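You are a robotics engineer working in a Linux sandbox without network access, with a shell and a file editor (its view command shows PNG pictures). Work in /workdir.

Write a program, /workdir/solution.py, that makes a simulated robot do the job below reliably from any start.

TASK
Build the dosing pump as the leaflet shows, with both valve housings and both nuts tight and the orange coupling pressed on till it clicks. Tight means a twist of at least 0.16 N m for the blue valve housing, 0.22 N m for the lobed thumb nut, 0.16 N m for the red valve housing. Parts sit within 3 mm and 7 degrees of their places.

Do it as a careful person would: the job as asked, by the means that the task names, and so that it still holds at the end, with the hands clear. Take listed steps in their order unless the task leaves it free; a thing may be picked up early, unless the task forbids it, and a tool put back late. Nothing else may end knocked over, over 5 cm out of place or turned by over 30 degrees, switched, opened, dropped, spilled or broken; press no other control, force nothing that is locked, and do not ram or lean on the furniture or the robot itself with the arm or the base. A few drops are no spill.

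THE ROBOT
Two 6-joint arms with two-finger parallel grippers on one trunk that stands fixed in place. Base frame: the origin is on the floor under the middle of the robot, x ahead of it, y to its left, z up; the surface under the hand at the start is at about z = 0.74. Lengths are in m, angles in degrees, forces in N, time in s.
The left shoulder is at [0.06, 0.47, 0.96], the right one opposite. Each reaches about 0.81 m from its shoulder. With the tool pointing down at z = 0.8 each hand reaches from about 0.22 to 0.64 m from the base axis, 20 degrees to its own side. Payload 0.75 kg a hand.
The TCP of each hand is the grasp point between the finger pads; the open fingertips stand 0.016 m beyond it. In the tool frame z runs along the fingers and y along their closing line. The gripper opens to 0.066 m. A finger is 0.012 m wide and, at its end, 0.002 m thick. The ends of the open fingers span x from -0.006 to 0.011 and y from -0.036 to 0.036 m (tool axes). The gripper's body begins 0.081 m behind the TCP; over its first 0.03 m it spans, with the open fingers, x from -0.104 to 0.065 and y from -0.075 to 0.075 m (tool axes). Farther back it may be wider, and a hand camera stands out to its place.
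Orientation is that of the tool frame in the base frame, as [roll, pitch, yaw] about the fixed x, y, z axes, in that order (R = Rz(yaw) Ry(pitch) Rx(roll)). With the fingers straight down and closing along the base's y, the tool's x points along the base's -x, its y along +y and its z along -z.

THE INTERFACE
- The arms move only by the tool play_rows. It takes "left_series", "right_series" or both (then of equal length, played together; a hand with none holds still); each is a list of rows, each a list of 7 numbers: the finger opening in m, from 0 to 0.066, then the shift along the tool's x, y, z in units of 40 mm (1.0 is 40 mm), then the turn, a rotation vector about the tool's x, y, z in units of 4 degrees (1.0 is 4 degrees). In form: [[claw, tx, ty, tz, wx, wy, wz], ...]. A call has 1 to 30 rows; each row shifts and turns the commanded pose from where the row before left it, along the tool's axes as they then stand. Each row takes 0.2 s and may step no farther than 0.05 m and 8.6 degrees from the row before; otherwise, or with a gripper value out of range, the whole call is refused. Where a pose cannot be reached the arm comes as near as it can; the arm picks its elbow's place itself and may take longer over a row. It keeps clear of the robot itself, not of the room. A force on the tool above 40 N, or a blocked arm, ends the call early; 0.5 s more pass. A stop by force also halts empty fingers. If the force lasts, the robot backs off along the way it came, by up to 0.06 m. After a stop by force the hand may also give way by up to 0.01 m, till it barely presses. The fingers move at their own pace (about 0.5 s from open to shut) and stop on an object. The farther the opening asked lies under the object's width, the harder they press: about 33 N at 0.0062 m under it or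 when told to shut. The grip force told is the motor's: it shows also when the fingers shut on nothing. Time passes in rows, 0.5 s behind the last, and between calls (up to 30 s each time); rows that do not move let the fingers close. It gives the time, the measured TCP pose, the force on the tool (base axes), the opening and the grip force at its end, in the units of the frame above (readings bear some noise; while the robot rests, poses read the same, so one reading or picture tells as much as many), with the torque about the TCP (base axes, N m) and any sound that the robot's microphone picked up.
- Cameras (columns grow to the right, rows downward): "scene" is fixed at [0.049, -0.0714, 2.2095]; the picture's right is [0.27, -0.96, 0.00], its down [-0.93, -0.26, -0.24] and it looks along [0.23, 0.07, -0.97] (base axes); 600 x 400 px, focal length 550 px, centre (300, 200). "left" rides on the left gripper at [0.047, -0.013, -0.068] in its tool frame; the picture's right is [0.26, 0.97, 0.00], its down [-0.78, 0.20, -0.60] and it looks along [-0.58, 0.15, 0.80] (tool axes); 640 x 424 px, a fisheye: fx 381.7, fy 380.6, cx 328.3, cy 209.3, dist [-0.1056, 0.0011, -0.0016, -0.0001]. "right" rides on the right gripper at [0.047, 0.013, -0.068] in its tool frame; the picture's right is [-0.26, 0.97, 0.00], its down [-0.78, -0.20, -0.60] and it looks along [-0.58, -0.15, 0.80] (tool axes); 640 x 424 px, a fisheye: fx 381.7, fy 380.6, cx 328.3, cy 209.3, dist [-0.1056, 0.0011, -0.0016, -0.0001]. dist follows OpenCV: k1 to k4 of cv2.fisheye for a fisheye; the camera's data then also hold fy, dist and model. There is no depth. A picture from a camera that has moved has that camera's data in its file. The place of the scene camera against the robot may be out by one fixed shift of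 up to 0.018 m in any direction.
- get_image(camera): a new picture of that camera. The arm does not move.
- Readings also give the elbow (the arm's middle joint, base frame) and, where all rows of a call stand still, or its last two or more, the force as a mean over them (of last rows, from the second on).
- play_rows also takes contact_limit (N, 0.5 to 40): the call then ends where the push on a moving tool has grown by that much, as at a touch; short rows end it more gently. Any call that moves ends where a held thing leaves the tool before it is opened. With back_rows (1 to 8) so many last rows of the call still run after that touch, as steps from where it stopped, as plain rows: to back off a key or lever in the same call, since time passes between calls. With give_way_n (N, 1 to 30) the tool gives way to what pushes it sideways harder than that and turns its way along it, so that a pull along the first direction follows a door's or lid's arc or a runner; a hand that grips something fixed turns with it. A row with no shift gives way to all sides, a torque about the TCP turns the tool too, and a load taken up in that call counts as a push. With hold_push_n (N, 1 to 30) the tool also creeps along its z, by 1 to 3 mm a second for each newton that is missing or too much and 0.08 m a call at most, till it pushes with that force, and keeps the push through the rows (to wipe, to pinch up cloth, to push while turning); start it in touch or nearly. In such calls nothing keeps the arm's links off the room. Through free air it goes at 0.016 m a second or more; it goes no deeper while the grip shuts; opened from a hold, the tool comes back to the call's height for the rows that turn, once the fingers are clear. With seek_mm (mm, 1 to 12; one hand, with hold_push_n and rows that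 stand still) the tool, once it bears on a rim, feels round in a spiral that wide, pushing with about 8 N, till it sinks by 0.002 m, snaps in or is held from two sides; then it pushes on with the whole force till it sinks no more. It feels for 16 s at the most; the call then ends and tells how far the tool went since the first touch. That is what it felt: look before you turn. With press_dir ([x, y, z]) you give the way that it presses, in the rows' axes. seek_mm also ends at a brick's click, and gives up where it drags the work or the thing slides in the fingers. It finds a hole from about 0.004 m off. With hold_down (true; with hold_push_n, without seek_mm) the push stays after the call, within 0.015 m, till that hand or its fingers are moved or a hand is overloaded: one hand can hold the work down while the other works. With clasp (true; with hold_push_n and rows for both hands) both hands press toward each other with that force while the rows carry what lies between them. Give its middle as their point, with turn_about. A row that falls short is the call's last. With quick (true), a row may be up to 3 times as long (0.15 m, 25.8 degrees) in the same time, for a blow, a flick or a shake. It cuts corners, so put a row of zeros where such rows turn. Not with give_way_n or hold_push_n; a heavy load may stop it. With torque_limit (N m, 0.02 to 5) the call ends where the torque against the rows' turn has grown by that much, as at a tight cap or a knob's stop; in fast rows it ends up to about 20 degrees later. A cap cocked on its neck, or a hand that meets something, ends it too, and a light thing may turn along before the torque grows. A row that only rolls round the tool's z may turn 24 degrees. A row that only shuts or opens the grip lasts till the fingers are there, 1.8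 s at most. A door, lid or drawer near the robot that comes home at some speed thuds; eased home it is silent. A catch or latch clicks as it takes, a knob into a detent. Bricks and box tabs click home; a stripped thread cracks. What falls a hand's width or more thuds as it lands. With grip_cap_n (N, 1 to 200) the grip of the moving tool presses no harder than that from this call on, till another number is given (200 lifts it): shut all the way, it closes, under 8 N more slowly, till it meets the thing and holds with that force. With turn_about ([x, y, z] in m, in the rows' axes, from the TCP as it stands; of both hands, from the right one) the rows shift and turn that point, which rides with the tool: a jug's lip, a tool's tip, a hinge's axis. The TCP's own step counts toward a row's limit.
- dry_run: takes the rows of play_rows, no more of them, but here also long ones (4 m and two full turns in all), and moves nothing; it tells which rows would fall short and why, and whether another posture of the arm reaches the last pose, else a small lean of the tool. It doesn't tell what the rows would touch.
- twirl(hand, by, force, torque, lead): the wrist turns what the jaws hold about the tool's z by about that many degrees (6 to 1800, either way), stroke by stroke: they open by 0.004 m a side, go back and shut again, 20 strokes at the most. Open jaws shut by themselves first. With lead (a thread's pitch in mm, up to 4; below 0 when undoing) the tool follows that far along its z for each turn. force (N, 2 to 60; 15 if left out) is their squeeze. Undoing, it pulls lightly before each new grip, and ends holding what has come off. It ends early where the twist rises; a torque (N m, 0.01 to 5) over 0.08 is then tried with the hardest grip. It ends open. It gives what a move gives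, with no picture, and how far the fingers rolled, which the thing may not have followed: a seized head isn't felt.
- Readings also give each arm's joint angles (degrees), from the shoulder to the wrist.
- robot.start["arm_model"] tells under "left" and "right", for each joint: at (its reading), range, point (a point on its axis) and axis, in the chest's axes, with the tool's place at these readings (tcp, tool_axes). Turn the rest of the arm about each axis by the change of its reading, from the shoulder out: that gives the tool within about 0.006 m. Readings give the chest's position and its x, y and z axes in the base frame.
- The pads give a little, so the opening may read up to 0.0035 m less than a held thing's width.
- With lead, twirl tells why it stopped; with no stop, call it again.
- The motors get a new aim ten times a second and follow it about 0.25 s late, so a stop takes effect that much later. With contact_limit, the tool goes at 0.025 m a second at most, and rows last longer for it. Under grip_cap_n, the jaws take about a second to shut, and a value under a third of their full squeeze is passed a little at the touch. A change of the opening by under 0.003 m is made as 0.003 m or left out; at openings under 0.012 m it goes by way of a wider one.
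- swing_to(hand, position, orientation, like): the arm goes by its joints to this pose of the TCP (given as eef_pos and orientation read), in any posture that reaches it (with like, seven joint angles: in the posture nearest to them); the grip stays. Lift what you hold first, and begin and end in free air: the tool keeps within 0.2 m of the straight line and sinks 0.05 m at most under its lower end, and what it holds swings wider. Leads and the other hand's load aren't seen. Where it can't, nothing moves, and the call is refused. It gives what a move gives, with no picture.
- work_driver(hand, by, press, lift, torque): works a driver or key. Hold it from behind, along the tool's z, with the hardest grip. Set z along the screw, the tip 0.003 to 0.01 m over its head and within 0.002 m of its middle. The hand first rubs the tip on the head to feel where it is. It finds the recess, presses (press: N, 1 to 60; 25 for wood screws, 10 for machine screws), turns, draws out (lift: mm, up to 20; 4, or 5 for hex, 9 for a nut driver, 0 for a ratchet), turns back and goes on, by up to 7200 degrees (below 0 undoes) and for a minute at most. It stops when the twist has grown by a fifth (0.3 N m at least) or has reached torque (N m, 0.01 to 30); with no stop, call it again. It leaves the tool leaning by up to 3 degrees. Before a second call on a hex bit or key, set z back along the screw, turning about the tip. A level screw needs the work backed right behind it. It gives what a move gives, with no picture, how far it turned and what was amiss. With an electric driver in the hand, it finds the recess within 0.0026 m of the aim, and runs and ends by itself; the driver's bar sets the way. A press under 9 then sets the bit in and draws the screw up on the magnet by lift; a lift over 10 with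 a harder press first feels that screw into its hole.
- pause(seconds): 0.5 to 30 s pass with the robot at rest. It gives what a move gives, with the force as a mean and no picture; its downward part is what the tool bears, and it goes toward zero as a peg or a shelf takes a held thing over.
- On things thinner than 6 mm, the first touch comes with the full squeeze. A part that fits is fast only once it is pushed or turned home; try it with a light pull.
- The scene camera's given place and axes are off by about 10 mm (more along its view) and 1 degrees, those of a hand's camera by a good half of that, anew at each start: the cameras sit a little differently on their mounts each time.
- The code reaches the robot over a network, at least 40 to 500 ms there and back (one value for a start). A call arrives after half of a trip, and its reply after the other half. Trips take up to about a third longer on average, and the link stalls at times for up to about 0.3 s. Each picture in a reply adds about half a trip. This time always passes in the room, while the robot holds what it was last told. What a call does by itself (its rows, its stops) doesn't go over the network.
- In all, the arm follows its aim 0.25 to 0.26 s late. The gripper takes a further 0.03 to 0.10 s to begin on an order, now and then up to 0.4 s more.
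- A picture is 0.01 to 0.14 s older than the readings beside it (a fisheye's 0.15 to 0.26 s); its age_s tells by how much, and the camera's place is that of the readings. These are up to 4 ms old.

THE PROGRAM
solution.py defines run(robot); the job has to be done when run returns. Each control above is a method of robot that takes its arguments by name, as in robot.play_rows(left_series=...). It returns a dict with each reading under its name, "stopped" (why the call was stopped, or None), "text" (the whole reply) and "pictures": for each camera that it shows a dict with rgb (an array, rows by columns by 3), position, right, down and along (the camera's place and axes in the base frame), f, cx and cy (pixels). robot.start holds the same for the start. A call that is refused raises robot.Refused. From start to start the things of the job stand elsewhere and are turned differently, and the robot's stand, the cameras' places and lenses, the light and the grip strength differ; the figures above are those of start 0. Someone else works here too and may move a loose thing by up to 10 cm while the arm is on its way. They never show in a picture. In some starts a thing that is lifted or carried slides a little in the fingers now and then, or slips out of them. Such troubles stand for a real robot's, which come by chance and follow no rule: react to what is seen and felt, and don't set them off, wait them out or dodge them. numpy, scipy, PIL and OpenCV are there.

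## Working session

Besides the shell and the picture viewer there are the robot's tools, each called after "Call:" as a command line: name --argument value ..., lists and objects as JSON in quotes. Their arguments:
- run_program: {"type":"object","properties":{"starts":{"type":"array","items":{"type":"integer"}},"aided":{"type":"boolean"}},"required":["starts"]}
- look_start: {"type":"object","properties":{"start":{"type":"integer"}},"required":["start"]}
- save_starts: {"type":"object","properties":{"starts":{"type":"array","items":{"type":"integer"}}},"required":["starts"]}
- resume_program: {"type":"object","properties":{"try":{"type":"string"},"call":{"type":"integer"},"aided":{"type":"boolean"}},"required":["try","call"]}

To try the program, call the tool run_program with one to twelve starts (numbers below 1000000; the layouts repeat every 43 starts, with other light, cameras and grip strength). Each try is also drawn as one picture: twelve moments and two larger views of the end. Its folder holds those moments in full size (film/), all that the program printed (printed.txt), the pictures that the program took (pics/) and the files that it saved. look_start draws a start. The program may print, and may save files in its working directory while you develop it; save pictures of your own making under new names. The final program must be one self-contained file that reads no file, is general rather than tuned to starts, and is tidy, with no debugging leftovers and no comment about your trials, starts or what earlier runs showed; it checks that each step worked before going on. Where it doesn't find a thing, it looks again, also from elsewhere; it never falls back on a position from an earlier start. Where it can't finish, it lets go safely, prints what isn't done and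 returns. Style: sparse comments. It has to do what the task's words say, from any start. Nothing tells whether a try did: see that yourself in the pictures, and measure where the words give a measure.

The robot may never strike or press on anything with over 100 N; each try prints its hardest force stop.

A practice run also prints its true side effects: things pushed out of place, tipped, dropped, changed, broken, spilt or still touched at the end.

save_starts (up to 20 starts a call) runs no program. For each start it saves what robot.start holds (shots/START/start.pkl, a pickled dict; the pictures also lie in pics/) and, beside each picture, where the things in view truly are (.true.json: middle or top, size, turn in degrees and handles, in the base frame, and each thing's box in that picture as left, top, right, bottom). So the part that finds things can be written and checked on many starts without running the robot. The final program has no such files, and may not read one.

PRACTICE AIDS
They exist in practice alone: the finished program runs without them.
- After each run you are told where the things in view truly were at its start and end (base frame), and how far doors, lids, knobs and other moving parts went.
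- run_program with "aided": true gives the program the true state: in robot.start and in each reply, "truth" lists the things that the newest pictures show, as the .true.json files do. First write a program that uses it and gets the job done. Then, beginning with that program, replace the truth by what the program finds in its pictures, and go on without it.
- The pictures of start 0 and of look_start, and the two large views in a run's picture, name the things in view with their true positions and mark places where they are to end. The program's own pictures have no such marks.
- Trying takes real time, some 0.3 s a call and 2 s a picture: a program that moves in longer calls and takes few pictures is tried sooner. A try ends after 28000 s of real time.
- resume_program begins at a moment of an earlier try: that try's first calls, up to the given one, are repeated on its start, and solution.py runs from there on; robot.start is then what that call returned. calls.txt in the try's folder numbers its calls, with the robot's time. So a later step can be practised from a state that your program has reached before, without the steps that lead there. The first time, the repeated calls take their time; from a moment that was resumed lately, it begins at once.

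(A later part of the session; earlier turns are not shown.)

```bash
cd /workdir; wc -l src/*.py; cat src/h_job.py
```

```text
   116 src/a_geometry.py
   150 src/b_shapes.py
   301 src/c_vision.py
   318 src/d_arm.py
   285 src/e_find.py
   140 src/f_room.py
   215 src/g_plan.py
   780 src/h_job.py
  2305 total
# ---------------------------------------------------------------- the job

def note(*a):
    pass


def snap(*a):
    pass


# In the leaflet's order. kind: its places along the base, and the height of its foot where it is let go,
# where the close fit begins, and where it clears all that is below.
PORTS, RODS = (PORT_Y, -PORT_Y), (ROD_Y, -ROD_Y)
STEPS = {'seat': (PORTS, 33, PORT_TOP, PORT_TOP), 'ball': (PORTS, 51, 49.5, 54), 'cage': (PORTS, 49.3, 53.5, 65),
         'blue': ((PORT_Y,), 35, PORT_TOP, 73), 'red': ((-PORT_Y,), 35, PORT_TOP, 73),
         'seal': ((0,), 41.5, 37.5, BOSS_TOP), 'barrel': ((0,), 36, BOSS_TOP, BOSS_TOP),
         'piston': ((0,), BOSS_TOP, 110, 110), 'gland': ((0,), 102.5, 173, 173), 'yoke': ((0,), 118, ROD_TOP, 173),
         'spacer': (RODS, 128, ROD_TOP, ROD_TOP), 'nut': (RODS, 146.3, ROD_TOP, ROD_TOP),
         'sleeve': ((0,), 136.5, 173, 173), 'coupling': ((0,), 166, 173, 173)}
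# Where the things end that fall, are screwed or are pressed into place from there.
RESTS = {'ball': 47.5, 'seal': 28, 'blue': 29, 'red': 29, 'nut': 139.3, 'coupling': 161}
# How far above its place a thing may be let go, where that is more than the errors of measuring.
SLACK = {'piston': 10, 'yoke': 6, 'spacer': 6, 'sleeve': 6, 'nut': 2.4}
KINDS, FASTENED = list(STEPS), SCREWED + ('coupling',)
PITCH = {'blue': 2.0, 'red': 2.0, 'nut': 1.25}
# Twists as the motors read them, with room for their friction.
NEAR_TIGHT, TIGHT = 0.22, {'blue': 0.44, 'red': 0.44, 'nut': 0.5}
# The first nut stops this short of its spacer, or it would tip the yoke.
FIRST_NUT = 1750 * DEG


def grips(arm, body):
    width = GRIPS[body.kind][0]
    return arm.opening > max(width - 8, 0.4 * width)


def laden(arm, opening):
    """Points on the hand and on what it holds."""
    return np.vstack([hand_points(opening)] + ([apply(arm.grasp, arm.held.shape.corners)] if arm.held else []))


def turn_since(arm, azimuth):
    return (azimuth - arm.azimuth + 0.5) % (2 * np.pi) - 0.5


class Bench:
    """What stands where, and the looking that keeps this up to date."""

    def __init__(self, robot):
        self.arms = [Arm(robot, name) for name in ('left', 'right')]
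        self.loose, self.fitted, self.base = [], [], None
        self.ground = np.full(CELLS, TABLE, np.float32)
        self.origin, self.missed, self.strays, self.taken = None, [], [], []

    @property
    def bodies(self):
        return self.loose + self.fitted + [self.base] * (self.base is not None)

    def around(self, *without):
        return [b for b in self.bodies if b not in without]

    def room(self, *without):
        return Room(self.ground, self.around(*without))

    def spot(self, y, z):
        return self.base.pose @ frame((0, y, z))

    def look(self, arm):
        """A picture; things whose places show bare in it are noted as strays."""
        view = arm.look()
        for body in self.loose:
            if body is not arm.held and body not in self.strays and Patch(view, body).gone:
                note('  STRAY', body.kind, body.middle.round()); snap('stray', view, self.bodies)
                self.strays.append(body)
        return view

    def go(self, arm, T, opening=0):
        """Travels to the tool pose T through free air, with the other arm out of the way, and opens the fingers there."""
        for other in self.arms:
            if other is not arm and abs(other.joints - other.home()).max() > 5 * DEG:
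                self.travel(other, other.true_at(other.home()))
        arm.asked = min(arm.asked, opening or OPEN)
        self.travel(arm, T)
        if opening > arm.asked:
            arm.grip(opening)

    def travel(self, arm, T):
        path = self.room(arm.held).route(arm, T, laden(arm, arm.opening))
        if not arm.drive([q - 0.3 * DEG * SHOULDER for q in path], rest=1):
            raise Trouble('the arm was stopped on its way')

    def survey(self):
        """Calibrates both arms and finds the parts, looking again from elsewhere while some are missing."""
        views = []
        for arm in self.arms:
            arm.drive([arm.home()])
        for variant in range(3):
            for arm in self.arms:
                for T in arm.survey_poses(variant):
                    arm.drive([arm.solve(T)], rest=3)
                    views.append(arm.look())
                arm.drive([arm.home()])
            found = calibrate(self.arms, views)
            note('survey', len(found), [(b.kind, round(b.score, 2)) for b in found if b.score < 0.5])
            if len(found) == sum(count for count, _ in STOCK.values()):
                break
        self.ground = clutter(bare_mat(views), found)
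        self.loose = [b for b in found if b.kind != 'base']
        self.base = next((b for b in found if b.kind == 'base'), None)
        if self.base is None:
            raise Trouble('the base is not to be seen')
        self.origin = self.base.pose
        for body in self.loose:
            if is_lying(body.pose):
                ways = body.pose, lying(body.kind, apply(body.pose, 25 * UP), heading(-body.pose[:, 2]))
                body.pose = min(ways, key=lambda pose: mat_at_barb(views, body, pose))
            refine(views, body, self.around(body))

    def confirm(self, view, body, span):
        """Fits a thing on the bench to one close picture; tells how well they agree."""
        turns = {'nut': np.arange(-36, 36, 9), 'yoke': np.arange(-6, 7, 2)}.get(body.kind, [0])
        turns = np.arange(-12, 13, 4) if is_lying(body.pose) else np.array(turns)
        doubt = np.array([4, 4, 1.5, 1e-4, 1e-4, 0.2 if len(turns) > 1 else 1e-4])
        support, _, pose = match(view, body, self.bodies, doubt, span, turns * DEG)
        # The steeper the view, the more the bench's height says about the distance.
        ray = unit(body.middle - view.eye)
        body.pose = shifted(pose, ray * ray[2] * (body.pose[2, 3] - pose[2, 3]) / (ray[2] ** 2 + 0.25))
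        return support

    def lose(self, body):
        self.missed.append(body)
        self.loose = [b for b in self.loose if b is not body]
        self.strays += [body] * (body not in self.strays)

    def lookouts(self, near):
        """Arms and poses to search from: first about a point, then all over the bench."""
        arms = sorted(self.arms, key=lambda arm: length(near - arm.shoulder))
        for turn in (0, 60, -60):
            for arm, tilt in product(arms, (0, 15, 30)):
                axes = pointing(heading(near - arm.shoulder) + turn * DEG, tilt * DEG)
                T = frame(np.r_[near[:2], 955] + (70 + 3 * tilt) * unit(axes[:, 0] * [1, 1, 0]), axes)
                if arm.solve(T) is not None:
                    yield arm, T
                    break
        for variant, arm in product(range(2), arms):
            for T in arm.survey_poses(variant):
                yield arm, T

    def close_views(self, body, known):
        """Up to three pictures of a thing on the bench from close by."""
        room, points, options = self.room(), hand_points(OPEN), []
        height = TABLE + max(body.shape.height, 2 * body.shape.radius) + 45 - body.middle[2]
        for arm, azimuth, tilt in product(self.arms, AZIMUTHS, TILTS):
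            axes = pointing(azimuth, tilt)
            T = frame(body.middle - axes[:, 2] * height / np.cos(tilt), axes)
            options.append((pose_cost(arm, T, room, points, 20) + (tilt / (25 * DEG)) ** 2, arm, T))
        for cost, arm, T in sorted(options, key=front)[:5]:
            if cost < np.inf and not any(arm.held for arm in self.arms):
                with suppress(Trouble):
                    self.go(arm, T, OPEN)
                    views = list(self.glances(arm, arm.look(), body, known))
                    for view in views:
                        view.cover([b for b in known if length(b.middle - view.eye) < length(body.middle - view.eye)])
                    return views

    def look_for(self, kind, near, known):
        """Searches for a thing that is not where it was thought to be."""
        views = []
        for arm, T in self.lookouts(near):
            try:
                self.go(arm, T, 0 if arm.held else OPEN)
            except Trouble:
                continue
            views.append(arm.look())
            views[-1].cover(known)
            snap('for', views[-1], known)
            for body in search(views, [kind], known):
                fooled = sum(b.kind == kind and not apart(b, body) for b in self.missed) > 1
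                note('  found', kind, len(views), body.middle.round(), 'score %.2f' % body.score, fooled)
                if not fooled and (len(views) > 1 or body.score > 0.6):
                    refine(views, body, known)
                    if kind not in LEANS or way_up(self.close_views(body, known) or views, body, known) > 0.3:
                        return body
                    self.missed += [body, body]
        raise Trouble(f'no {NAMES[kind]} is to be seen')

    def move_base(self, pose):
        for body in self.fitted:
            body.pose = pose @ inv(self.base.pose) @ body.pose
        self.base.pose = pose

    def pump(self):
        """The base and the parts that stand firmly on it as one thing, and all the other things."""
        firm = [b for b in self.fitted if b.kind not in ('ball', 'seal', 'nut', 'coupling')]
        level = standing(self.base.pose[:3, 3], heading(self.base.pose[:, 0]))
        return Body('base', level, joined(self.base, firm)), self.around(self.base, *firm)

    def locate(self, view):
        """Follows the base, which may slide; tells by how many edge points it shows, or 0 if that is in doubt."""
        support, count, pose = match(view, *self.pump(), np.array([3, 3, 0.8, 0.002, 0.002, 0.02]), 11, np.arange(-3, 4) * 1.3 * DEG)
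        note('  base support %.2f n %d' % (support, count), gap(self.base.pose, pose)[:3].round(1), 'z %.1f yaw %.1f' % (pose[2, 3] - TABLE, heading(pose[:, 0]) / DEG))
        if support < 0.42 + 12 / (count + 1):
            return 0
        self.move_base(pose)
        return count

    def glances(self, arm, view, body, others):
        """This picture, then two from poses near by at which the most of the thing should show."""
        yield view
        opening, options, used = 0 if arm.held else OPEN, [], [view.tool]
        room, points = self.room(arm.held), laden(arm, opening or arm.opening)
        P = apply(body.pose, body.shape.outline(apply(inv(body.pose), view.eye), 3)[0])
        for x, y, z, turn in product((-45, 0, 45), (-90, -45, 0, 45, 90), (15, 60), (-30, 0, 30)):
            T = shifted(swung(view.tool, view.tool[:3, 3], turn * DEG), rot_z(arm.azimuth) @ [x, y, z])
            if arm.solve(T) is not None and room.clearance(T, points) >= 12:
                screens = [Body(b.kind, T @ arm.grasp) if b is arm.held else b for b in others]
                options.append((view.moved(T).shows(P, screens).sum() / (150 + length(np.array([x, y, z, turn]))), T))
        for _, T in sorted(options, key=front, reverse=True)[:20]:
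            if len(used) < 3 and all(length(gap(T, other)[:3]) > 40 for other in used):
                with suppress(Trouble):
                    self.go(arm, T, opening)
                    used.append(T)
                    yield self.look(arm)

    def find_base(self, arm, view):
        """Makes sure of the base, from aside where it is hidden; tells whether this view was enough."""
        counts = []
        for seen in self.glances(arm, view, *self.pump()):
            counts.append(self.locate(seen))
            snap('base', seen, self.bodies)
            if counts[-1] > 110:
                break
        if not any(counts):
            self.strays.append(self.base)
            raise Trouble('the base is not where it was')
        return len(counts) == 1

    def find_strays(self):
        self.taken, self.strays = [], [b for b in self.strays if b not in self.fitted]
        self.loose = [b for b in self.loose if b not in self.strays]
        while self.strays:
            stray = self.strays.pop()
            if stray is self.base:
                pose = self.look_for('base', stray.middle, self.loose).pose
                self.origin = pose @ frame(R=rot_z(np.pi * (pose[:2, 0] @ stray.pose[:2, 0] < 0)))
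                self.move_base(self.origin)
            else:
                with suppress(Trouble):
                    self.loose.append(self.look_for(stray.kind, stray.middle, self.bodies))

    def gauge(self, view, body):
        """How far above its place a fitted thing shows, and how well its edges agree there."""
        if body.kind == 'ball':
            probes = Body('ball', body.pose), Body('bore', body.pose)
            ball, bore = (fit([view], b, spread(0.5, 0.05), (), (4, 2.5))[0].support(b.pose) for b in probes)
            note('  gauge ball %.2f bore %.2f' % (ball, bore))
            return 0, ball * (bore < min(0.76, ball + 0.22))
        found = []
        for rise in (0, 2, -2, 4, 6, 8, 11, 14, 17, 20):
            probe = Body(body.kind, shifted(body.pose, rise * UP))
            doubt = np.array([0.5, 0.5, 1.5, 0.002, 0.002, 0.1])
            sight = fit([view], probe, doubt, self.around(body), (6, 4, 2.5))[0]
            found.append((sight.support(probe.pose) - 0.004 * rise, probe.pose))
        support, pose = max(found, key=lambda f: f[0])
        note('  gauge', body.kind, 'support %.2f' % support, gap(body.pose, pose)[:3].round(1), 'z %.1f' % (pose[2, 3] - self.base.pose[2, 3]), 'own %.2f' % Patch(view, body).own)
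        return pose[2, 3] - body.pose[2, 3], support


class Job(Bench):
    def __init__(self, robot):
        super().__init__(robot)
        self.todo = {kind: list(step[0]) for kind, step in STEPS.items()}

    # Taking and carrying

    def pick(self, body, move):
        arm, (width, _, squeeze) = move.arm, GRIPS[body.kind]
        for _ in range(3):
            self.go(arm, shifted(plain(body) @ move.grip, hover(body.kind, body.pose) * UP), min(width + 20, OPEN))
            view, was = self.look(arm), body.pose
            support, score = self.confirm(view, body, 7 if body.kind == 'piston' else 12), Patch(view, body).score
            note('  look', body.kind, 'support %.2f' % support, 'patch %.2f' % score, gap(was, body.pose)[:2].round(1), 'tilt %.0f' % (arm.tilt / DEG), (arm.joints / DEG).round())
            if support < (0.25 if score > 0.6 else 0.36):
                snap('gone', view, self.bodies)
                self.lose(body)
                raise Trouble(f'the {NAMES[body.kind]} is no longer there')
            if length(gap(was, body.pose)[:2]) < 6:
                break
        goal = plain(body) @ move.grip
        body.tried.append((arm, goal[:3, :3]))
        arm.approach(goal, move.pad)
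        note('  approach', len(arm.trace), arm.trace[-1]); arm.trace = []
< truncated lines 303-483 >
...back))

    def fetch(self, kind):
        """Picks up a thing of this kind, handing it across the bench if need be; tells the move and its place."""
        places = self.todo[kind]
        for _ in range(8):
            if not any(b.kind == kind for b in self.loose):
                self.loose.append(self.look_for(kind, self.base.middle, self.bodies))
            stock = [b for b in self.loose if b.kind == kind]
            starts, sites = [self.start(b, self.room(b)) for b in stock], [self.site(kind, y, self.room(*stock)) for y in places]
            cost = np.array([[min(Move(self.arms, start, site).cost, 25) for site in sites] for start in starts])
            i, j = min(zip(*linear_sum_assignment(cost)), key=lambda pair: cost[pair])
            body = stock[i]
            if cost[i, j] > 14 and self.unblock(sites[j], body):
                continue
            move = first_move(self.arms, body, starts[i], sites[j], self.room(body))
            if move is None:
                if not self.make_way(body):
                    break
            elif move.site is sites[j]:
                note('MOVE', kind, move.arm.name, 'cost %.1f' % move.cost, 'at', body.middle.round(), 'to', move.site.pose[:3, 3].round())
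                self.pick(body, move)
                return move, places[j]
            else:
                self.relay(body, move)
        raise Trouble(f'no way to bring the {NAMES[kind]} to its place')

    # Fitting

    def insert(self, arm, place, short):
        """Lowers the held thing into its place on the base."""
        kind = arm.held.kind
        _, home, entry, clear = STEPS[kind]

        def tool_at(z, aside=(0, 0)):
            return shifted(self.base.pose @ place, np.r_[aside, z - home]) @ inv(arm.grasp)

        top = clear + 16
        self.go(arm, tool_at(top))
        for aside in ((0, 0), (0, 0), (1.3, 0), (0, 1.3), (-1.3, 0), (0, -1.3))[:6 if kind in SCREWED else 4]:
            view, before = self.check_hold(arm), self.base.pose
            if not self.find_base(arm, view) or length(gap(before, self.base.pose)[:2]) > 8:
                self.go(arm, tool_at(top))
                self.check_hold(arm)
            slid = gap(*(T @ frame(GRIPS[kind][1] * UP) for T in (arm.first_grasp, arm.grasp)))
            if length(slid[:3]) > 7 or length(slid[3:]) > 9 * DEG:
                raise Trouble(f'the {NAMES[kind]} has slid in the fingers')
            for z in sorted({clear, entry}, reverse=True):
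                if z < top:
                    ok = arm.approach(tool_at(z + 2 + short * (z < home), aside), arm.grasp[:3, 3], 0.8)
                    note('  approach', ok, len(arm.trace), where(self, arm, self.base.pose @ place)); arm.trace = []
            if not grips(arm, arm.held):
                raise Trouble(f'the {NAMES[kind]} is not in the fingers')
            if entry < home or self.lower(arm, shifted(self.base.pose @ place, short * UP), entry - home - short):
                return
            arm.rise(max(entry + 12 - self.level(arm), 12))
            top = self.level(arm) + 4
        raise Trouble(f'the {NAMES[kind]} does not go in')

    def level(self, arm):
        return (arm.pose @ arm.grasp)[2, 3] - self.base.pose[2, 3]

    def lower(self, arm, goal, depth):
        """Pushes lightly down and feels for the way in at a rim; tells whether the thing is in far enough to be let go."""
        def off():
            return gap(goal, arm.pose @ arm.grasp)

        kind = arm.held.kind
        seeks, slack = 0 if kind == 'nut' else 2, SLACK.get(kind, np.clip(depth / 3, 1.6, 2.5))
        while off()[2] > slack:
            before = off()[2]
            arm.press(3, rows=int(np.clip(before / 3 + 4, 4, 16)))
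            note('  press', where(self, arm, goal))
            if off()[2] > max(slack, before - 3):
                if not seeks:
                    return off()[2] < depth - 10
                arm.press(4, seek_mm=3)
                note('  seek', where(self, arm, goal))
                seeks, slack = seeks - 1, max(slack, min(0.75 * depth, 2.8))
            if length(off()[:2]) > (2.4 if kind == 'nut' else 4.5 if off()[2] > depth - 4 else 8):
                return off()[2] < depth - 10
            if off()[2] <= slack:
                view = self.check_hold(arm)
                snap('in', view, self.bodies)
        return length(off()[3:5]) < 8 * DEG

    def stroke(self, arm, body, angle, near):
        """Turns the gripped thing on, in small steps once it is near tight; tells the greatest twist."""
        start, twist, tight = arm.azimuth, 0.0, TIGHT[body.kind]
        if not near:
            options = dict(hold_push_n=3, press_dir=arm.down().tolist()) if body.turned < 400 * DEG else {}
            done = arm.swing(body.middle, -angle, rest=2, torque_limit=0.25, **options)
            twist = arm.moment[2] if done else max(arm.moment[2], 0.25)
            note('  stroke %.0f' % (turn_since(arm, start) / DEG), arm.force, arm.moment, '%.1f' % arm.opening)
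        if near or twist > NEAR_TIGHT:
            arm.grip(0, grip_cap_n=200)
            twist, slack = 0.0, 0
            while twist < tight and turn_since(arm, start) < angle - 3 * DEG and slack < 8:
                if not arm.swing(body.middle, -5 * DEG, rest=2):
                    break
                twist, slack = max(twist, arm.moment[2]), (slack + 1) * (arm.moment[2] < 0.15)
                note('  tighten %.1f' % (turn_since(arm, start) / DEG), arm.force, arm.moment, '%.1f' % arm.opening)
            twist *= slack < 8
        body.turned += turn_since(arm, start)
        height = max(STEPS[body.kind][1] - PITCH[body.kind] * body.turned / (2 * np.pi), RESTS[body.kind])
        body.pose = frame(np.r_[body.pose[:2, 3], self.base.pose[2, 3] + height], body.pose[:3, :3])
        return twist

    def get_over(self, body):
        """Brings a hand over a thing that is to be turned; tells the stroke and the azimuth at which the hand is."""
        for arm, tilt, start, angle in strokes(self.arms, body, self.room(body))[:5]:
            for azimuth in start - np.arange(0, angle - 10 * DEG, 10 * DEG):
                with suppress(Trouble):
                    self.go(arm, shifted(grasp_pose(body, azimuth, tilt), hover(body.kind, body.pose) * UP), GRIPS[body.kind][0] + 9)
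                    return arm, tilt, start, angle, azimuth
        raise Trouble(f'no way to get at the {NAMES[body.kind]}')

    def screw(self, body, most=np.inf, near=False):
        """Turns a thing that sits on its thread until it is tight, or has had the most turn that it is to get."""
        squeeze, rise = GRIPS[body.kind][2], hover(body.kind, body.pose)
        arm, tilt, start, angle, azimuth = self.get_over(body)
        note('  strokes', arm.name, tilt / DEG, start / DEG, angle / DEG)
        body.tight, limit = False, min(most, body.turned + 3200 * DEG)
        for _ in range(150):
            if body.turned > limit - 20 * DEG:
                break
            view = self.look(arm)
            self.locate(view)
            snap('tw', view, self.bodies)
            goal = grasp_pose(body, azimuth, tilt)
            for _ in range(3):
                arm.approach(goal, pad(body.kind), 1.4); note('  approach', len(arm.trace), arm.trace[-1]); arm.trace = []
                if length(gap(arm.pose, goal)[:3]) < 5:
                    arm.grip(0, grip_cap_n=squeeze)
                    break
                arm.relax()
                arm.rise(10)
            if arm.asked > 0 or not grips(arm, body):
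                self.let_go(arm, body)
                arm.rise(rise)
                self.inspect(arm, body)
                raise Trouble(f'the fingers did not get round the {NAMES[body.kind]}')
            twist = self.stroke(arm, body, min(angle + azimuth - start, limit - body.turned), near)
            self.let_go(arm, body)
            near, body.tight, azimuth = twist > NEAR_TIGHT, twist >= TIGHT[body.kind], start
            if body.tight:
                break
            arm.swing(body.middle, turn_since(arm, start))
        note('  tight', body.tight, 'after %.0f' % (body.turned / DEG))
        arm.rise(rise)
        self.inspect(arm, body)
        if not body.tight and limit < most:
            raise Trouble(f'the {NAMES[body.kind]} does not get tight')

    def fasten(self, kind):
        """Clicks the coupling on, or tightens; the nuts in turn, until neither gives any more."""
        bodies = [b for b in self.fitted if b.kind == kind]
        if kind == 'coupling':
            return self.click(bodies[0])
        if kind == 'nut' and bodies[0].turned < FIRST_NUT - 30 * DEG and not bodies[0].tight:
            self.screw(bodies[0], FIRST_NUT)
        for k in range(6 * (not self.todo[kind])):
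            body = bodies[-1 - k % len(bodies)]
            before = body.turned
            self.screw(body, near=body.tight)
            if len(bodies) == 1 or (k > 0 and body.turned - before < 90 * DEG):
                return

    def click(self, body):
        """Presses ever harder; as the robot stops at 40 N, later tries add the last newtons in one short shove."""
        arm, way = best_press(self.arms, body, self.room(body))
        note('  click', arm.name, np.array(way) / DEG)
        for gentle, speed in ((37, 12), (28, 12), (28, 18), (24, 24)):
            self.go(arm, shifted(press_pose(body, *way), 18 * UP))
            self.locate(self.look(arm))
            arm.grip(0, grip_cap_n=200)
            arm.approach(shifted(press_pose(body, *way), 1.5 * UP), TIP, 0.8); arm.trace = []
            start = apply(arm.pose, TIP)
            for force in [f for f in (5, 8, 12, 16, 20, 24, 28, 31, 34, 37) if f <= gentle] + [50, 60]:
                done = arm.bear(force, TIP, speed)
                note('  click', force, (apply(arm.pose, TIP) - start).round(1), arm.force, (arm.lag / DEG))
                body.tight = any(sound in arm.reply['text'] for sound in ('snap', 'click'))
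                if body.tight or not done or length(apply(arm.pose, TIP) - start) > 11:
                    break
            arm.command([arm.joints])
            arm.rise(20)
            arm.grip(OPEN)
            if body.tight:
                body.pose = self.spot(0, RESTS['coupling'])
            self.inspect(arm, body)
            if body.tight:
                return
        raise Trouble('the coupling does not click')

    def inspect(self, arm, body):
        """Makes sure that a thing is in its place, from aside too if the first look leaves doubt."""
        high = []
        for view in self.glances(arm, self.look(arm), body, self.around(body)):
            self.locate(view)
            (rise, support), own = self.gauge(view, body), Patch(view, body).own
            snap('done', view, self.bodies)
            if support > 0.45 and own > 0.2 and rise > 3.5 and body.kind not in SCREWED + ('seal',):
                high.append(rise)
            elif own > (0.15 if body.kind == 'seal' or support > 0.4 else 1 if STOCK[body.kind][1] == 'pale' else 0.5):
                return
        self.fitted.remove(body)
        self.todo[body.kind].append(min(STEPS[body.kind][0], key=lambda y: length(self.spot(y, 0)[:3, 3] - body.middle)))
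        if high:
            self.loose.append(Body(body.kind, shifted(body.pose, np.median(high) * UP)))
        else:
            self.lose(body)
        raise Trouble(f'the {NAMES[body.kind]} is not in its place')

    def start_thread(self, arm, goal):
        """Gives the held thing its first turn; a nut is then tried with a light pull."""
        body = arm.held
        body.pose, body.turned = goal, 0.0
        self.stroke(arm, body, first_stroke(arm, body, self.room(body)), False)
        note('  started', where(self, arm, goal))
        if body.kind == 'nut':
            level = self.level(arm)
            arm.press(-1, rows=4)
            note('  tug', where(self, arm, goal))
            if self.level(arm) > level + 4:
                raise Trouble('the nut has not caught its thread')

    def install(self, kind):
        move, y = self.fetch(kind)
        arm, body = move.arm, move.arm.held
        goal, short = self.goal(arm, move.site)
        place = inv(self.base.pose) @ goal; note('  short', short)
        self.insert(arm, place, short)
        if kind in SCREWED:
            self.start_thread(arm, self.base.pose @ place)
        else:
            body.pose = self.spot(y, RESTS[kind]) if kind in ('ball', 'seal') else self.base.pose @ place
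        self.loose.remove(body)
        self.fitted.append(body)
        self.todo[kind].remove(y)
        self.let_go(arm, body)
        arm.rise(hover(kind, body.pose))
        self.inspect(arm, body)

    def recover(self):
        """Frees the hands after a step has failed; what they still hold goes back on the bench."""
        for arm in self.arms:
            body = arm.held
            if body:
                arm.grip(0, rows=4)
                body.pose = arm.pose @ arm.grasp
                if grips(arm, body):
                    self.put_back(arm)
                else:
                    arm.held = None
                    self.lose(body)
            if arm.asked == 0:
                arm.relax()
                arm.grip(arm.opening + 9)
                arm.rise(30)

    def unfinished(self, kind):
        return bool(self.todo[kind]) or (kind in FASTENED and not all(b.tight for b in self.fitted if b.kind == kind))

    def progress(self):
        return sum(1 + body.turned // (2 * np.pi) for body in self.fitted)

    def build(self):
        for kind in STEPS:
            failures, best = 0, self.progress()
            while self.unfinished(kind):
                try:
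                    self.recover()
                    self.find_strays()
                    if self.todo[kind]:
                        self.clear_ahead(kind)
                        self.install(kind)
                    if kind in FASTENED:
                        self.fasten(kind)
                except Trouble as trouble:
                    note('TROUBLE', trouble)
                    failures, best = 1 + failures * (self.progress() <= best), max(best, self.progress())
                    if failures > 4 or 'to be seen' in str(trouble):
                        raise
            stage(self, kind)

    def withdraw(self):
        try:
            self.recover()
        except Trouble as trouble:
            print(f'While clearing up: {trouble}.')
        for arm in self.arms:
            try:
                self.travel(arm, arm.true_at(arm.home()))
            except Trouble:
                arm.rise(80)


def main(job):
    try:
        if job.base is None:
            job.survey()
            stage(job, 'survey')
        job.build()
        print('The pump is built.')
    except Trouble as trouble:
        print(f'Stopped: {trouble}. Not done:', ', '.join(NAMES[kind] for kind in STEPS if job.unfinished(kind)))
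    finally:
        job.withdraw()
```

```bash
cd /workdir; cat src/d_arm.py
```

```text
# ---------------------------------------------------------------- arms

UPPER_ARM, FOREARM, HAND = np.array([59.55, 0, 300.0]), 300.0, 200.0
JOINT_LOW = np.array([-170, -95, 20, -150, 12, -168]) * DEG
JOINT_HIGH = np.array([170, 67.5, 165, 150, 122, 168]) * DEG
FRICTION = np.array([0.12, 1.0, 0.4, 0.1, 0.2, 0.15]) * DEG
STIR = np.array([0.05, 0.1, 0.13, 0.2, 0.15, 0.2]) * DEG
# How far the camera's mount, the joints' zeros and the arm's foot may be off.
ARM_DOUBT = np.r_[spread(7, 0.5), np.array([0.6, 0.6, 0.6, 1.5, 1.5, 3]) * DEG, spread(5, 0.5)]
OPEN, SHOULDER = 66.0, np.eye(6)[1]
# How far the shoulder gives way for each mm that the arm reaches out.
SAG = 0.003 * DEG * SHOULDER
# The joints' stiffness in N mm per radian, and that of the whole arm against an upward push in N per mm.
JOINT_SPRING, STIFFNESS = np.array([140, 200, 300, 100, 160, 100]) * 1e3, 0.7


class Arm:
    def __init__(self, robot, name):
        self.robot, self.name = robot, name
        self.side = 1 if name == 'left' else -1
        start = robot.start
        self.shoulder = (np.array(start['arm_model'][name]['point'][1]) + start['chest position']) * 1000
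        self.error, self.calibrated, self.mount = np.zeros(18), False, None
        self.lag, self.trace = np.zeros(6), []
        self.asked, self.held, self.grasp, self.first_grasp, self.traced = OPEN, None, None, None, None
        self.note(start)

    def note(self, reply):
        self.reply = reply
        axes = Rotation.from_euler('xyz', reply[self.name + '_orientation'], degrees=True).as_matrix()
        self.read = frame(np.array(reply[self.name + '_eef_pos']) * 1000, axes)
        signs = np.array([-self.side, 1, 1, -self.side, 1, -self.side])
        self.joints = np.array(reply[self.name + '_joint angles'])[[0, 1, 3, 4, 5, 6]] * signs * DEG
        fine = self.motor_joints(self.read)
        if fine is not None and abs(fine - self.joints).max() < 0.3 * DEG:
            self.joints = fine
        self.opening = reply[self.name + '_grip_width'] * 1000
        self.force, self.moment = np.array(reply[self.name + '_wrist_force']), np.array(reply[self.name + '_moment'])
        return reply

    @property
    def pose(self):
        return self.true_pose(self.read, self.joints)

    @property
    def azimuth(self):
        return wrap(heading(self.pose[:, 1]) - np.pi / 2)

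    @property
    def tilt(self):
        along = rot_z(-self.azimuth) @ self.pose[:3, 2]
        return np.arctan2(along[0], -along[2])

    # Kinematics: motor_ is what the readings say, true_ has the calibration applied.

    def chain(self, q):
        turret = rot_z(q[0])
        forearm = turret @ rot_y(q[1] + q[2])
        rolled = forearm @ rot_z(q[3])
        tool = rolled @ rot_y(q[4]) @ rot_z(q[5])
        elbow = self.shoulder + turret @ rot_y(q[1]) @ UPPER_ARM
        wrist = elbow + FOREARM * forearm[:, 2]
        points = np.array([self.shoulder, self.shoulder, elbow, wrist, wrist, wrist])
        axes = np.array([UP, turret[:, 1], turret[:, 1], forearm[:, 2], rolled[:, 1], tool[:, 2]])
        return frame(wrist + HAND * tool[:, 2], tool), points, axes

    def motor_pose(self, q):
        return self.chain(q)[0]

    def motor_joints(self, T):
        w = T[:3, 3] - HAND * T[:3, 2] - self.shoulder
        upper, kink = length(UPPER_ARM), np.arctan2(UPPER_ARM[0], UPPER_ARM[2])
        c = (w @ w - upper ** 2 - FOREARM ** 2) / (2 * upper * FOREARM)
        if abs(c) > 1:
            return None
        bend = np.arccos(c)
        lift = np.arctan2(length(w[:2]), w[2]) - np.arctan2(FOREARM * np.sin(bend), upper + FOREARM * c)
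        M = (rot_z(heading(w)) @ rot_y(lift + bend)).T @ T[:3, :3]
        return np.array([heading(w), lift - kink, bend + kink, heading(M[:, 2]), lean(M), np.arctan2(M[2, 1], -M[2, 0])])

    def jacobian(self, q, point):
        _, points, axes = self.chain(q)
        return np.hstack([cross(axes, point - points), axes]).T

    def foot(self):
        return nudged(frame(self.shoulder), self.error[12:]) @ frame(-self.shoulder)

    def camera(self):
        return nudged(self.mount, self.error[:6])

    def true_at(self, q):
        return self.foot() @ self.motor_pose(q + self.error[6:12])

    def true_pose(self, read, q):
        return self.true_at(q) @ inv(self.motor_pose(q)) @ read

    def camera_slopes(self, view):
        """How the camera of this view moves with each of the errors."""
        error, slopes = self.error, []
        for step in np.eye(18) * 1e-4:
            self.error = error + step
            slopes.append(gap(view.pose, self.true_pose(view.read, view.joints) @ self.camera()) / 1e-4)
        self.error = error
        return np.array(slopes).T

    def solve(self, T):
        """The joint readings at which the tool truly is at T, or None."""
        q = self.motor_joints(inv(self.foot()) @ T)
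        if q is None:
            return None
        q = q - self.error[6:12]
        return q if (q > JOINT_LOW).all() and (q < JOINT_HIGH).all() else None

    # Motion. A joint moves only once its command leads it by its friction; lag is that lead.

    def reach(self, q):
        return length((self.motor_pose(q)[:3, 3] - self.shoulder)[:2])

    def band(self, q):
        return FRICTION * np.r_[1, np.clip(0.25 + self.reach(q) / 620, 0.6, 1.25), 1, 1, 1, 1]

    def series(self, poses):
        steps = [inv(A) @ B for A, B in zip(poses, poses[1:])]
        return {self.name + '_series': [
            [self.asked / 1000, *(s[:3, 3] / 40).tolist(), *(rotvec(s[:3, :3]) / DEG / 4).tolist()] for s in steps]}

    def rows(self, poses, **options):
        for i in range(0, len(poses) - 1, 30):
            self.note(self.robot.play_rows(**self.series(poses[i:i + 31]), **options))
            if self.reply['stopped'] or 'out of reach' in self.reply['text']:
                return False
        return True

    def allows(self, path):
        """Whether the robot would follow these joint readings without meeting itself."""
        path = np.array([self.joints, *path])
        along = np.r_[0, np.cumsum(abs(np.diff(path, axis=0)).max(1) + 1e-6)]
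        poses = [self.motor_pose(np.array([np.interp(s, along, q) for q in path.T])) for s in np.linspace(0, along[-1], 31)]
        try:
            return 'fall short' not in self.robot.dry_run(**self.series(poses))['text']
        except self.robot.Refused:
            return False

    def command(self, aims, speed=40.0, rest=0, **options):
        """Takes the command through these joint angles, speed mm a row at the most."""
        last = self.joints + self.lag
        poses = [self.motor_pose(last)]
        for aim in aims:
            count = 1
            while True:
                part = [self.motor_pose(q) for q in np.linspace(last, aim, count + 1)]
                steps = np.array([gap(A, B) for A, B in zip(part, part[1:])])
                excess = max(length(steps[:, :3]).max() / speed, length(steps[:, 3:]).max() / (8.4 * DEG))
                if excess <= 1:
                    break
                count = int(count * excess) + 1
            poses += part[1:]
            last = aim
        done = self.rows(poses + poses[-1:] * rest, **options)
        self.lag = (last - self.joints) * done
        return done

    def settle_lag(self, before):
        """A joint that has moved since then is led by just its friction."""
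        moved, band = self.joints - before, self.band(self.joints)
        stirred = abs(moved) > STIR * np.where(moved * self.lag < 0, 4, 1)
        self.lag = np.where(stirred, np.sign(moved) * band, np.clip(self.lag, -1.3 * band, 1.3 * band))

    def drive(self, path, free=True, **options):
        """Runs through these joint readings."""
        aims, lag, last = [], self.lag, self.joints
        for q in path:
            lag = np.where(abs(q - last) > 0.1 * DEG, np.sign(q - last) * self.band(q), lag)
            aims.append(q + lag - SAG * (self.reach(q) - self.reach(self.joints)))
            last = q
        done = self.command(aims, **options)
        if done and free:
            self.lag = lag
        return done

    def step(self, miss, point, sink):
        """One small move: down by sink with the whole arm, and by miss mostly with the wrist."""
        care = np.r_[1, 1, 0.5, np.ones(3) * 0.5 / DEG]
        effort = np.array([0.7, 4, 3, 0.2, 0.2, 0.1]) / DEG / (1 + abs(sink))
        A = self.jacobian(self.joints, point) * care[:, None]
        fall = np.linalg.solve(A.T @ A + np.eye(6) * (0.03 / DEG) ** 2, A[2] * care[2] * -sink)
        move = fall + np.linalg.solve(A.T @ A + np.diag(effort ** 2), A.T @ (miss * care))
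        if move[1] * fall[1] < 0:
            move[1] = 0
        way = np.sign(np.r_[move[0], fall[1], move[2:]])
        slack = np.maximum(0.7 * self.band(self.joints) - way * self.lag, 0)
        slack *= np.r_[0.5, 1, 0.7, 0.5, 0.5, 0.5] * np.minimum(abs(move) / (0.1 * DEG) + SHOULDER, 1)
        before = self.joints
        done = self.command([self.joints + self.lag + move + way * slack], speed=12)
        self.settle_lag(before)
        return done

    def approach(self, goal, point, within=1.2):
        """Comes down onto the goal in shrinking steps, minding most the point given in the tool's axes."""
        lowest, pushed, waited = np.inf, 0.0, 0
        for _ in range(30):
            here = self.pose
            miss = np.r_[apply(goal, point) - apply(here, point), gap(here, goal)[3:]]
            aside, above = length(miss[:2]), -miss[2]
            self.trace.append(np.r_[miss[:3], miss[3:] / DEG].round(1))
            if above < -4:
                self.rise(6 - above)
                lowest = np.inf
                continue
            astray = aside > within * (1 + waited / 4) or length(miss[3:]) > 2 * DEG
            if above < 0.7 and not astray:
                return True
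            if above < lowest - 0.5:
                lowest, pushed = above, 0.0
            if pushed > (7 if self.held else 16) or (self.held and self.force[2] > 13) or aside > 40 or waited > 5:
                break
            sink = min(0.55 * above + 0.5, 30)
            if astray:
                sink = max(min(sink, 0.7 * above - 0.5 * aside), 0.05)
                waited += sink < 1
            pushed += sink
            if not self.step(0.7 * miss * [1, 1, 0, 1, 1, 1], apply(here, point), sink):
                break
        return False

    def rise(self, height):
        top = shifted(self.pose, height * UP)
        for _ in range(10):
            miss = gap(self.pose, top)
            if miss[2] < 4 or not self.step(0.6 * miss * [1, 1, 0, 1, 1, 1], self.pose[:3, 3], -min(miss[2], 35)):
                return

    def swing(self, centre, angle, **options):
        """Turns the tool about the upright through centre, as far as it reaches."""
        angles = np.linspace(0, angle, int(abs(angle) / (8 * DEG)) + 2)[1:]
        path = list(takewhile(lambda q: q is not None, (self.solve(swung(self.pose, centre, a)) for a in angles)))
        return bool(path) and self.drive(path, free=self.asked > 0, **options)

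    def tow(self, shift):
        """Drags what the fingers hold along the bench, then takes the pull off."""
        goal = shifted(self.pose, shift)
        for _ in range(20):
            miss = gap(self.pose, goal)
            aim = self.solve(nudged(self.pose, miss * min(0.6, 8 / length(miss[:3]))))
            if length(miss[:2]) < 4 or aim is None or not self.command([aim + self.lag], speed=6):
                break
        self.command([self.joints])

    def down(self):
        """Straight down in the axes of the commanded pose."""
        return self.motor_pose(self.joints + self.lag)[:3, :3].T @ -UP

    def press(self, force, rows=3, **options):
        """Lets the robot push straight down by feel, or pull up with a force below zero."""
        before, way = self.joints, (np.sign(force) * self.down()).tolist()
        self.rows([np.eye(4)] * (rows + 1), hold_push_n=abs(force), press_dir=way, **options)
        self.settle_lag(before)
        if 'now the measured one' in self.reply['text']:
            self.lag = np.zeros(6)

    def bear(self, force, point, speed=12):
        """Pushes hard and straight down with a point of the tool: each joint is led as far as its load asks."""
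        missing = (self.force - force * UP) * [0.6, 0.6, 1]
        lead = self.jacobian(self.joints, apply(self.read, point))[:3].T @ missing / JOINT_SPRING
        return self.command([self.joints + self.lag + lead], speed=speed, rest=3)

    def relax(self):
        """Takes the push off bit by bit, so that the hand neither drops nor jumps when it lets go."""
        ease, level = 0.5 * self.band(self.joints) * SHOULDER, self.pose[2, 3]
        for _ in range(5):
            excess = np.clip((self.force[2] - 3) / STIFFNESS, 0, 7)
            aim, lag = self.motor_joints(shifted(self.motor_pose(self.joints + self.lag), excess * UP)), self.lag
            if aim is None:
                return
            self.command([aim - ease])
            self.lag, ease = lag - ease, 0
            if self.force[2] < 6 or self.pose[2, 3] > level + 0.6:
                return

    def grip(self, opening, rows=1, **options):
        self.asked = float(np.clip(opening, 0, OPEN))
        before = self.joints
        self.rows([np.eye(4)] * (rows + 1), **options)
        self.lag = self.lag + before - self.joints

    def hold(self, body, tool):
        """Notes how the thing sits in the tool; the fingers centre what they grip from outside."""
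        self.held, self.grasp = body, inv(tool) @ body.pose
        if body.kind != 'seal':
            aside = apply(self.grasp, GRIPS[body.kind][1] * UP)[1]
            self.grasp[1, 3] += np.clip(aside, -0.5, 0.5) - aside

    def look(self):
        time.sleep(0.35)
        picture = self.robot.get_image(camera=self.name)['pictures'][self.name]
        if self.mount is None:
            self.mount = inv(self.read) @ camera_frame(picture)
        view = View(self, picture)
        if self.held:
            self.held.pose = view.tool @ self.grasp
        return view

    def home(self):
        return np.array([self.side * 15, -18, 112, 0, 86, 0]) * DEG

    def survey_poses(self, variant=0):
        """Views over this arm's half of the bench, with the wrist turned many ways."""
        dx, dy, turn = ((0, 0, 0), (-45, 40, 35), (25, -45, -30))[variant % 3]
        for x, y, z, azimuth, tilt, roll in (
                (240, 400, 975, 15, -14, 0), (250, 520, 975, 20, -12, 0), (430, 520, 975, -35, 0, 15), (500, 330, 975, 10, 12, -15),
                (450, 170, 975, -25, 15, 12), (390, 60, 965, -60, 5, -10), (270, 90, 975, 5, -12, 0),
                (300, 190, 975, -100, -5, 15), (330, 330, 975, -70, -15, -15), (400, 230, 965, 55, -5, 10)):
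            axes = pointing(self.side * (azimuth + turn) * DEG, tilt * DEG) @ rot([self.side * roll * DEG, 0, 0])
            T = frame((x + dx, self.side * (y + dy), z), axes)
            if self.solve(T) is not None:
                yield T
```

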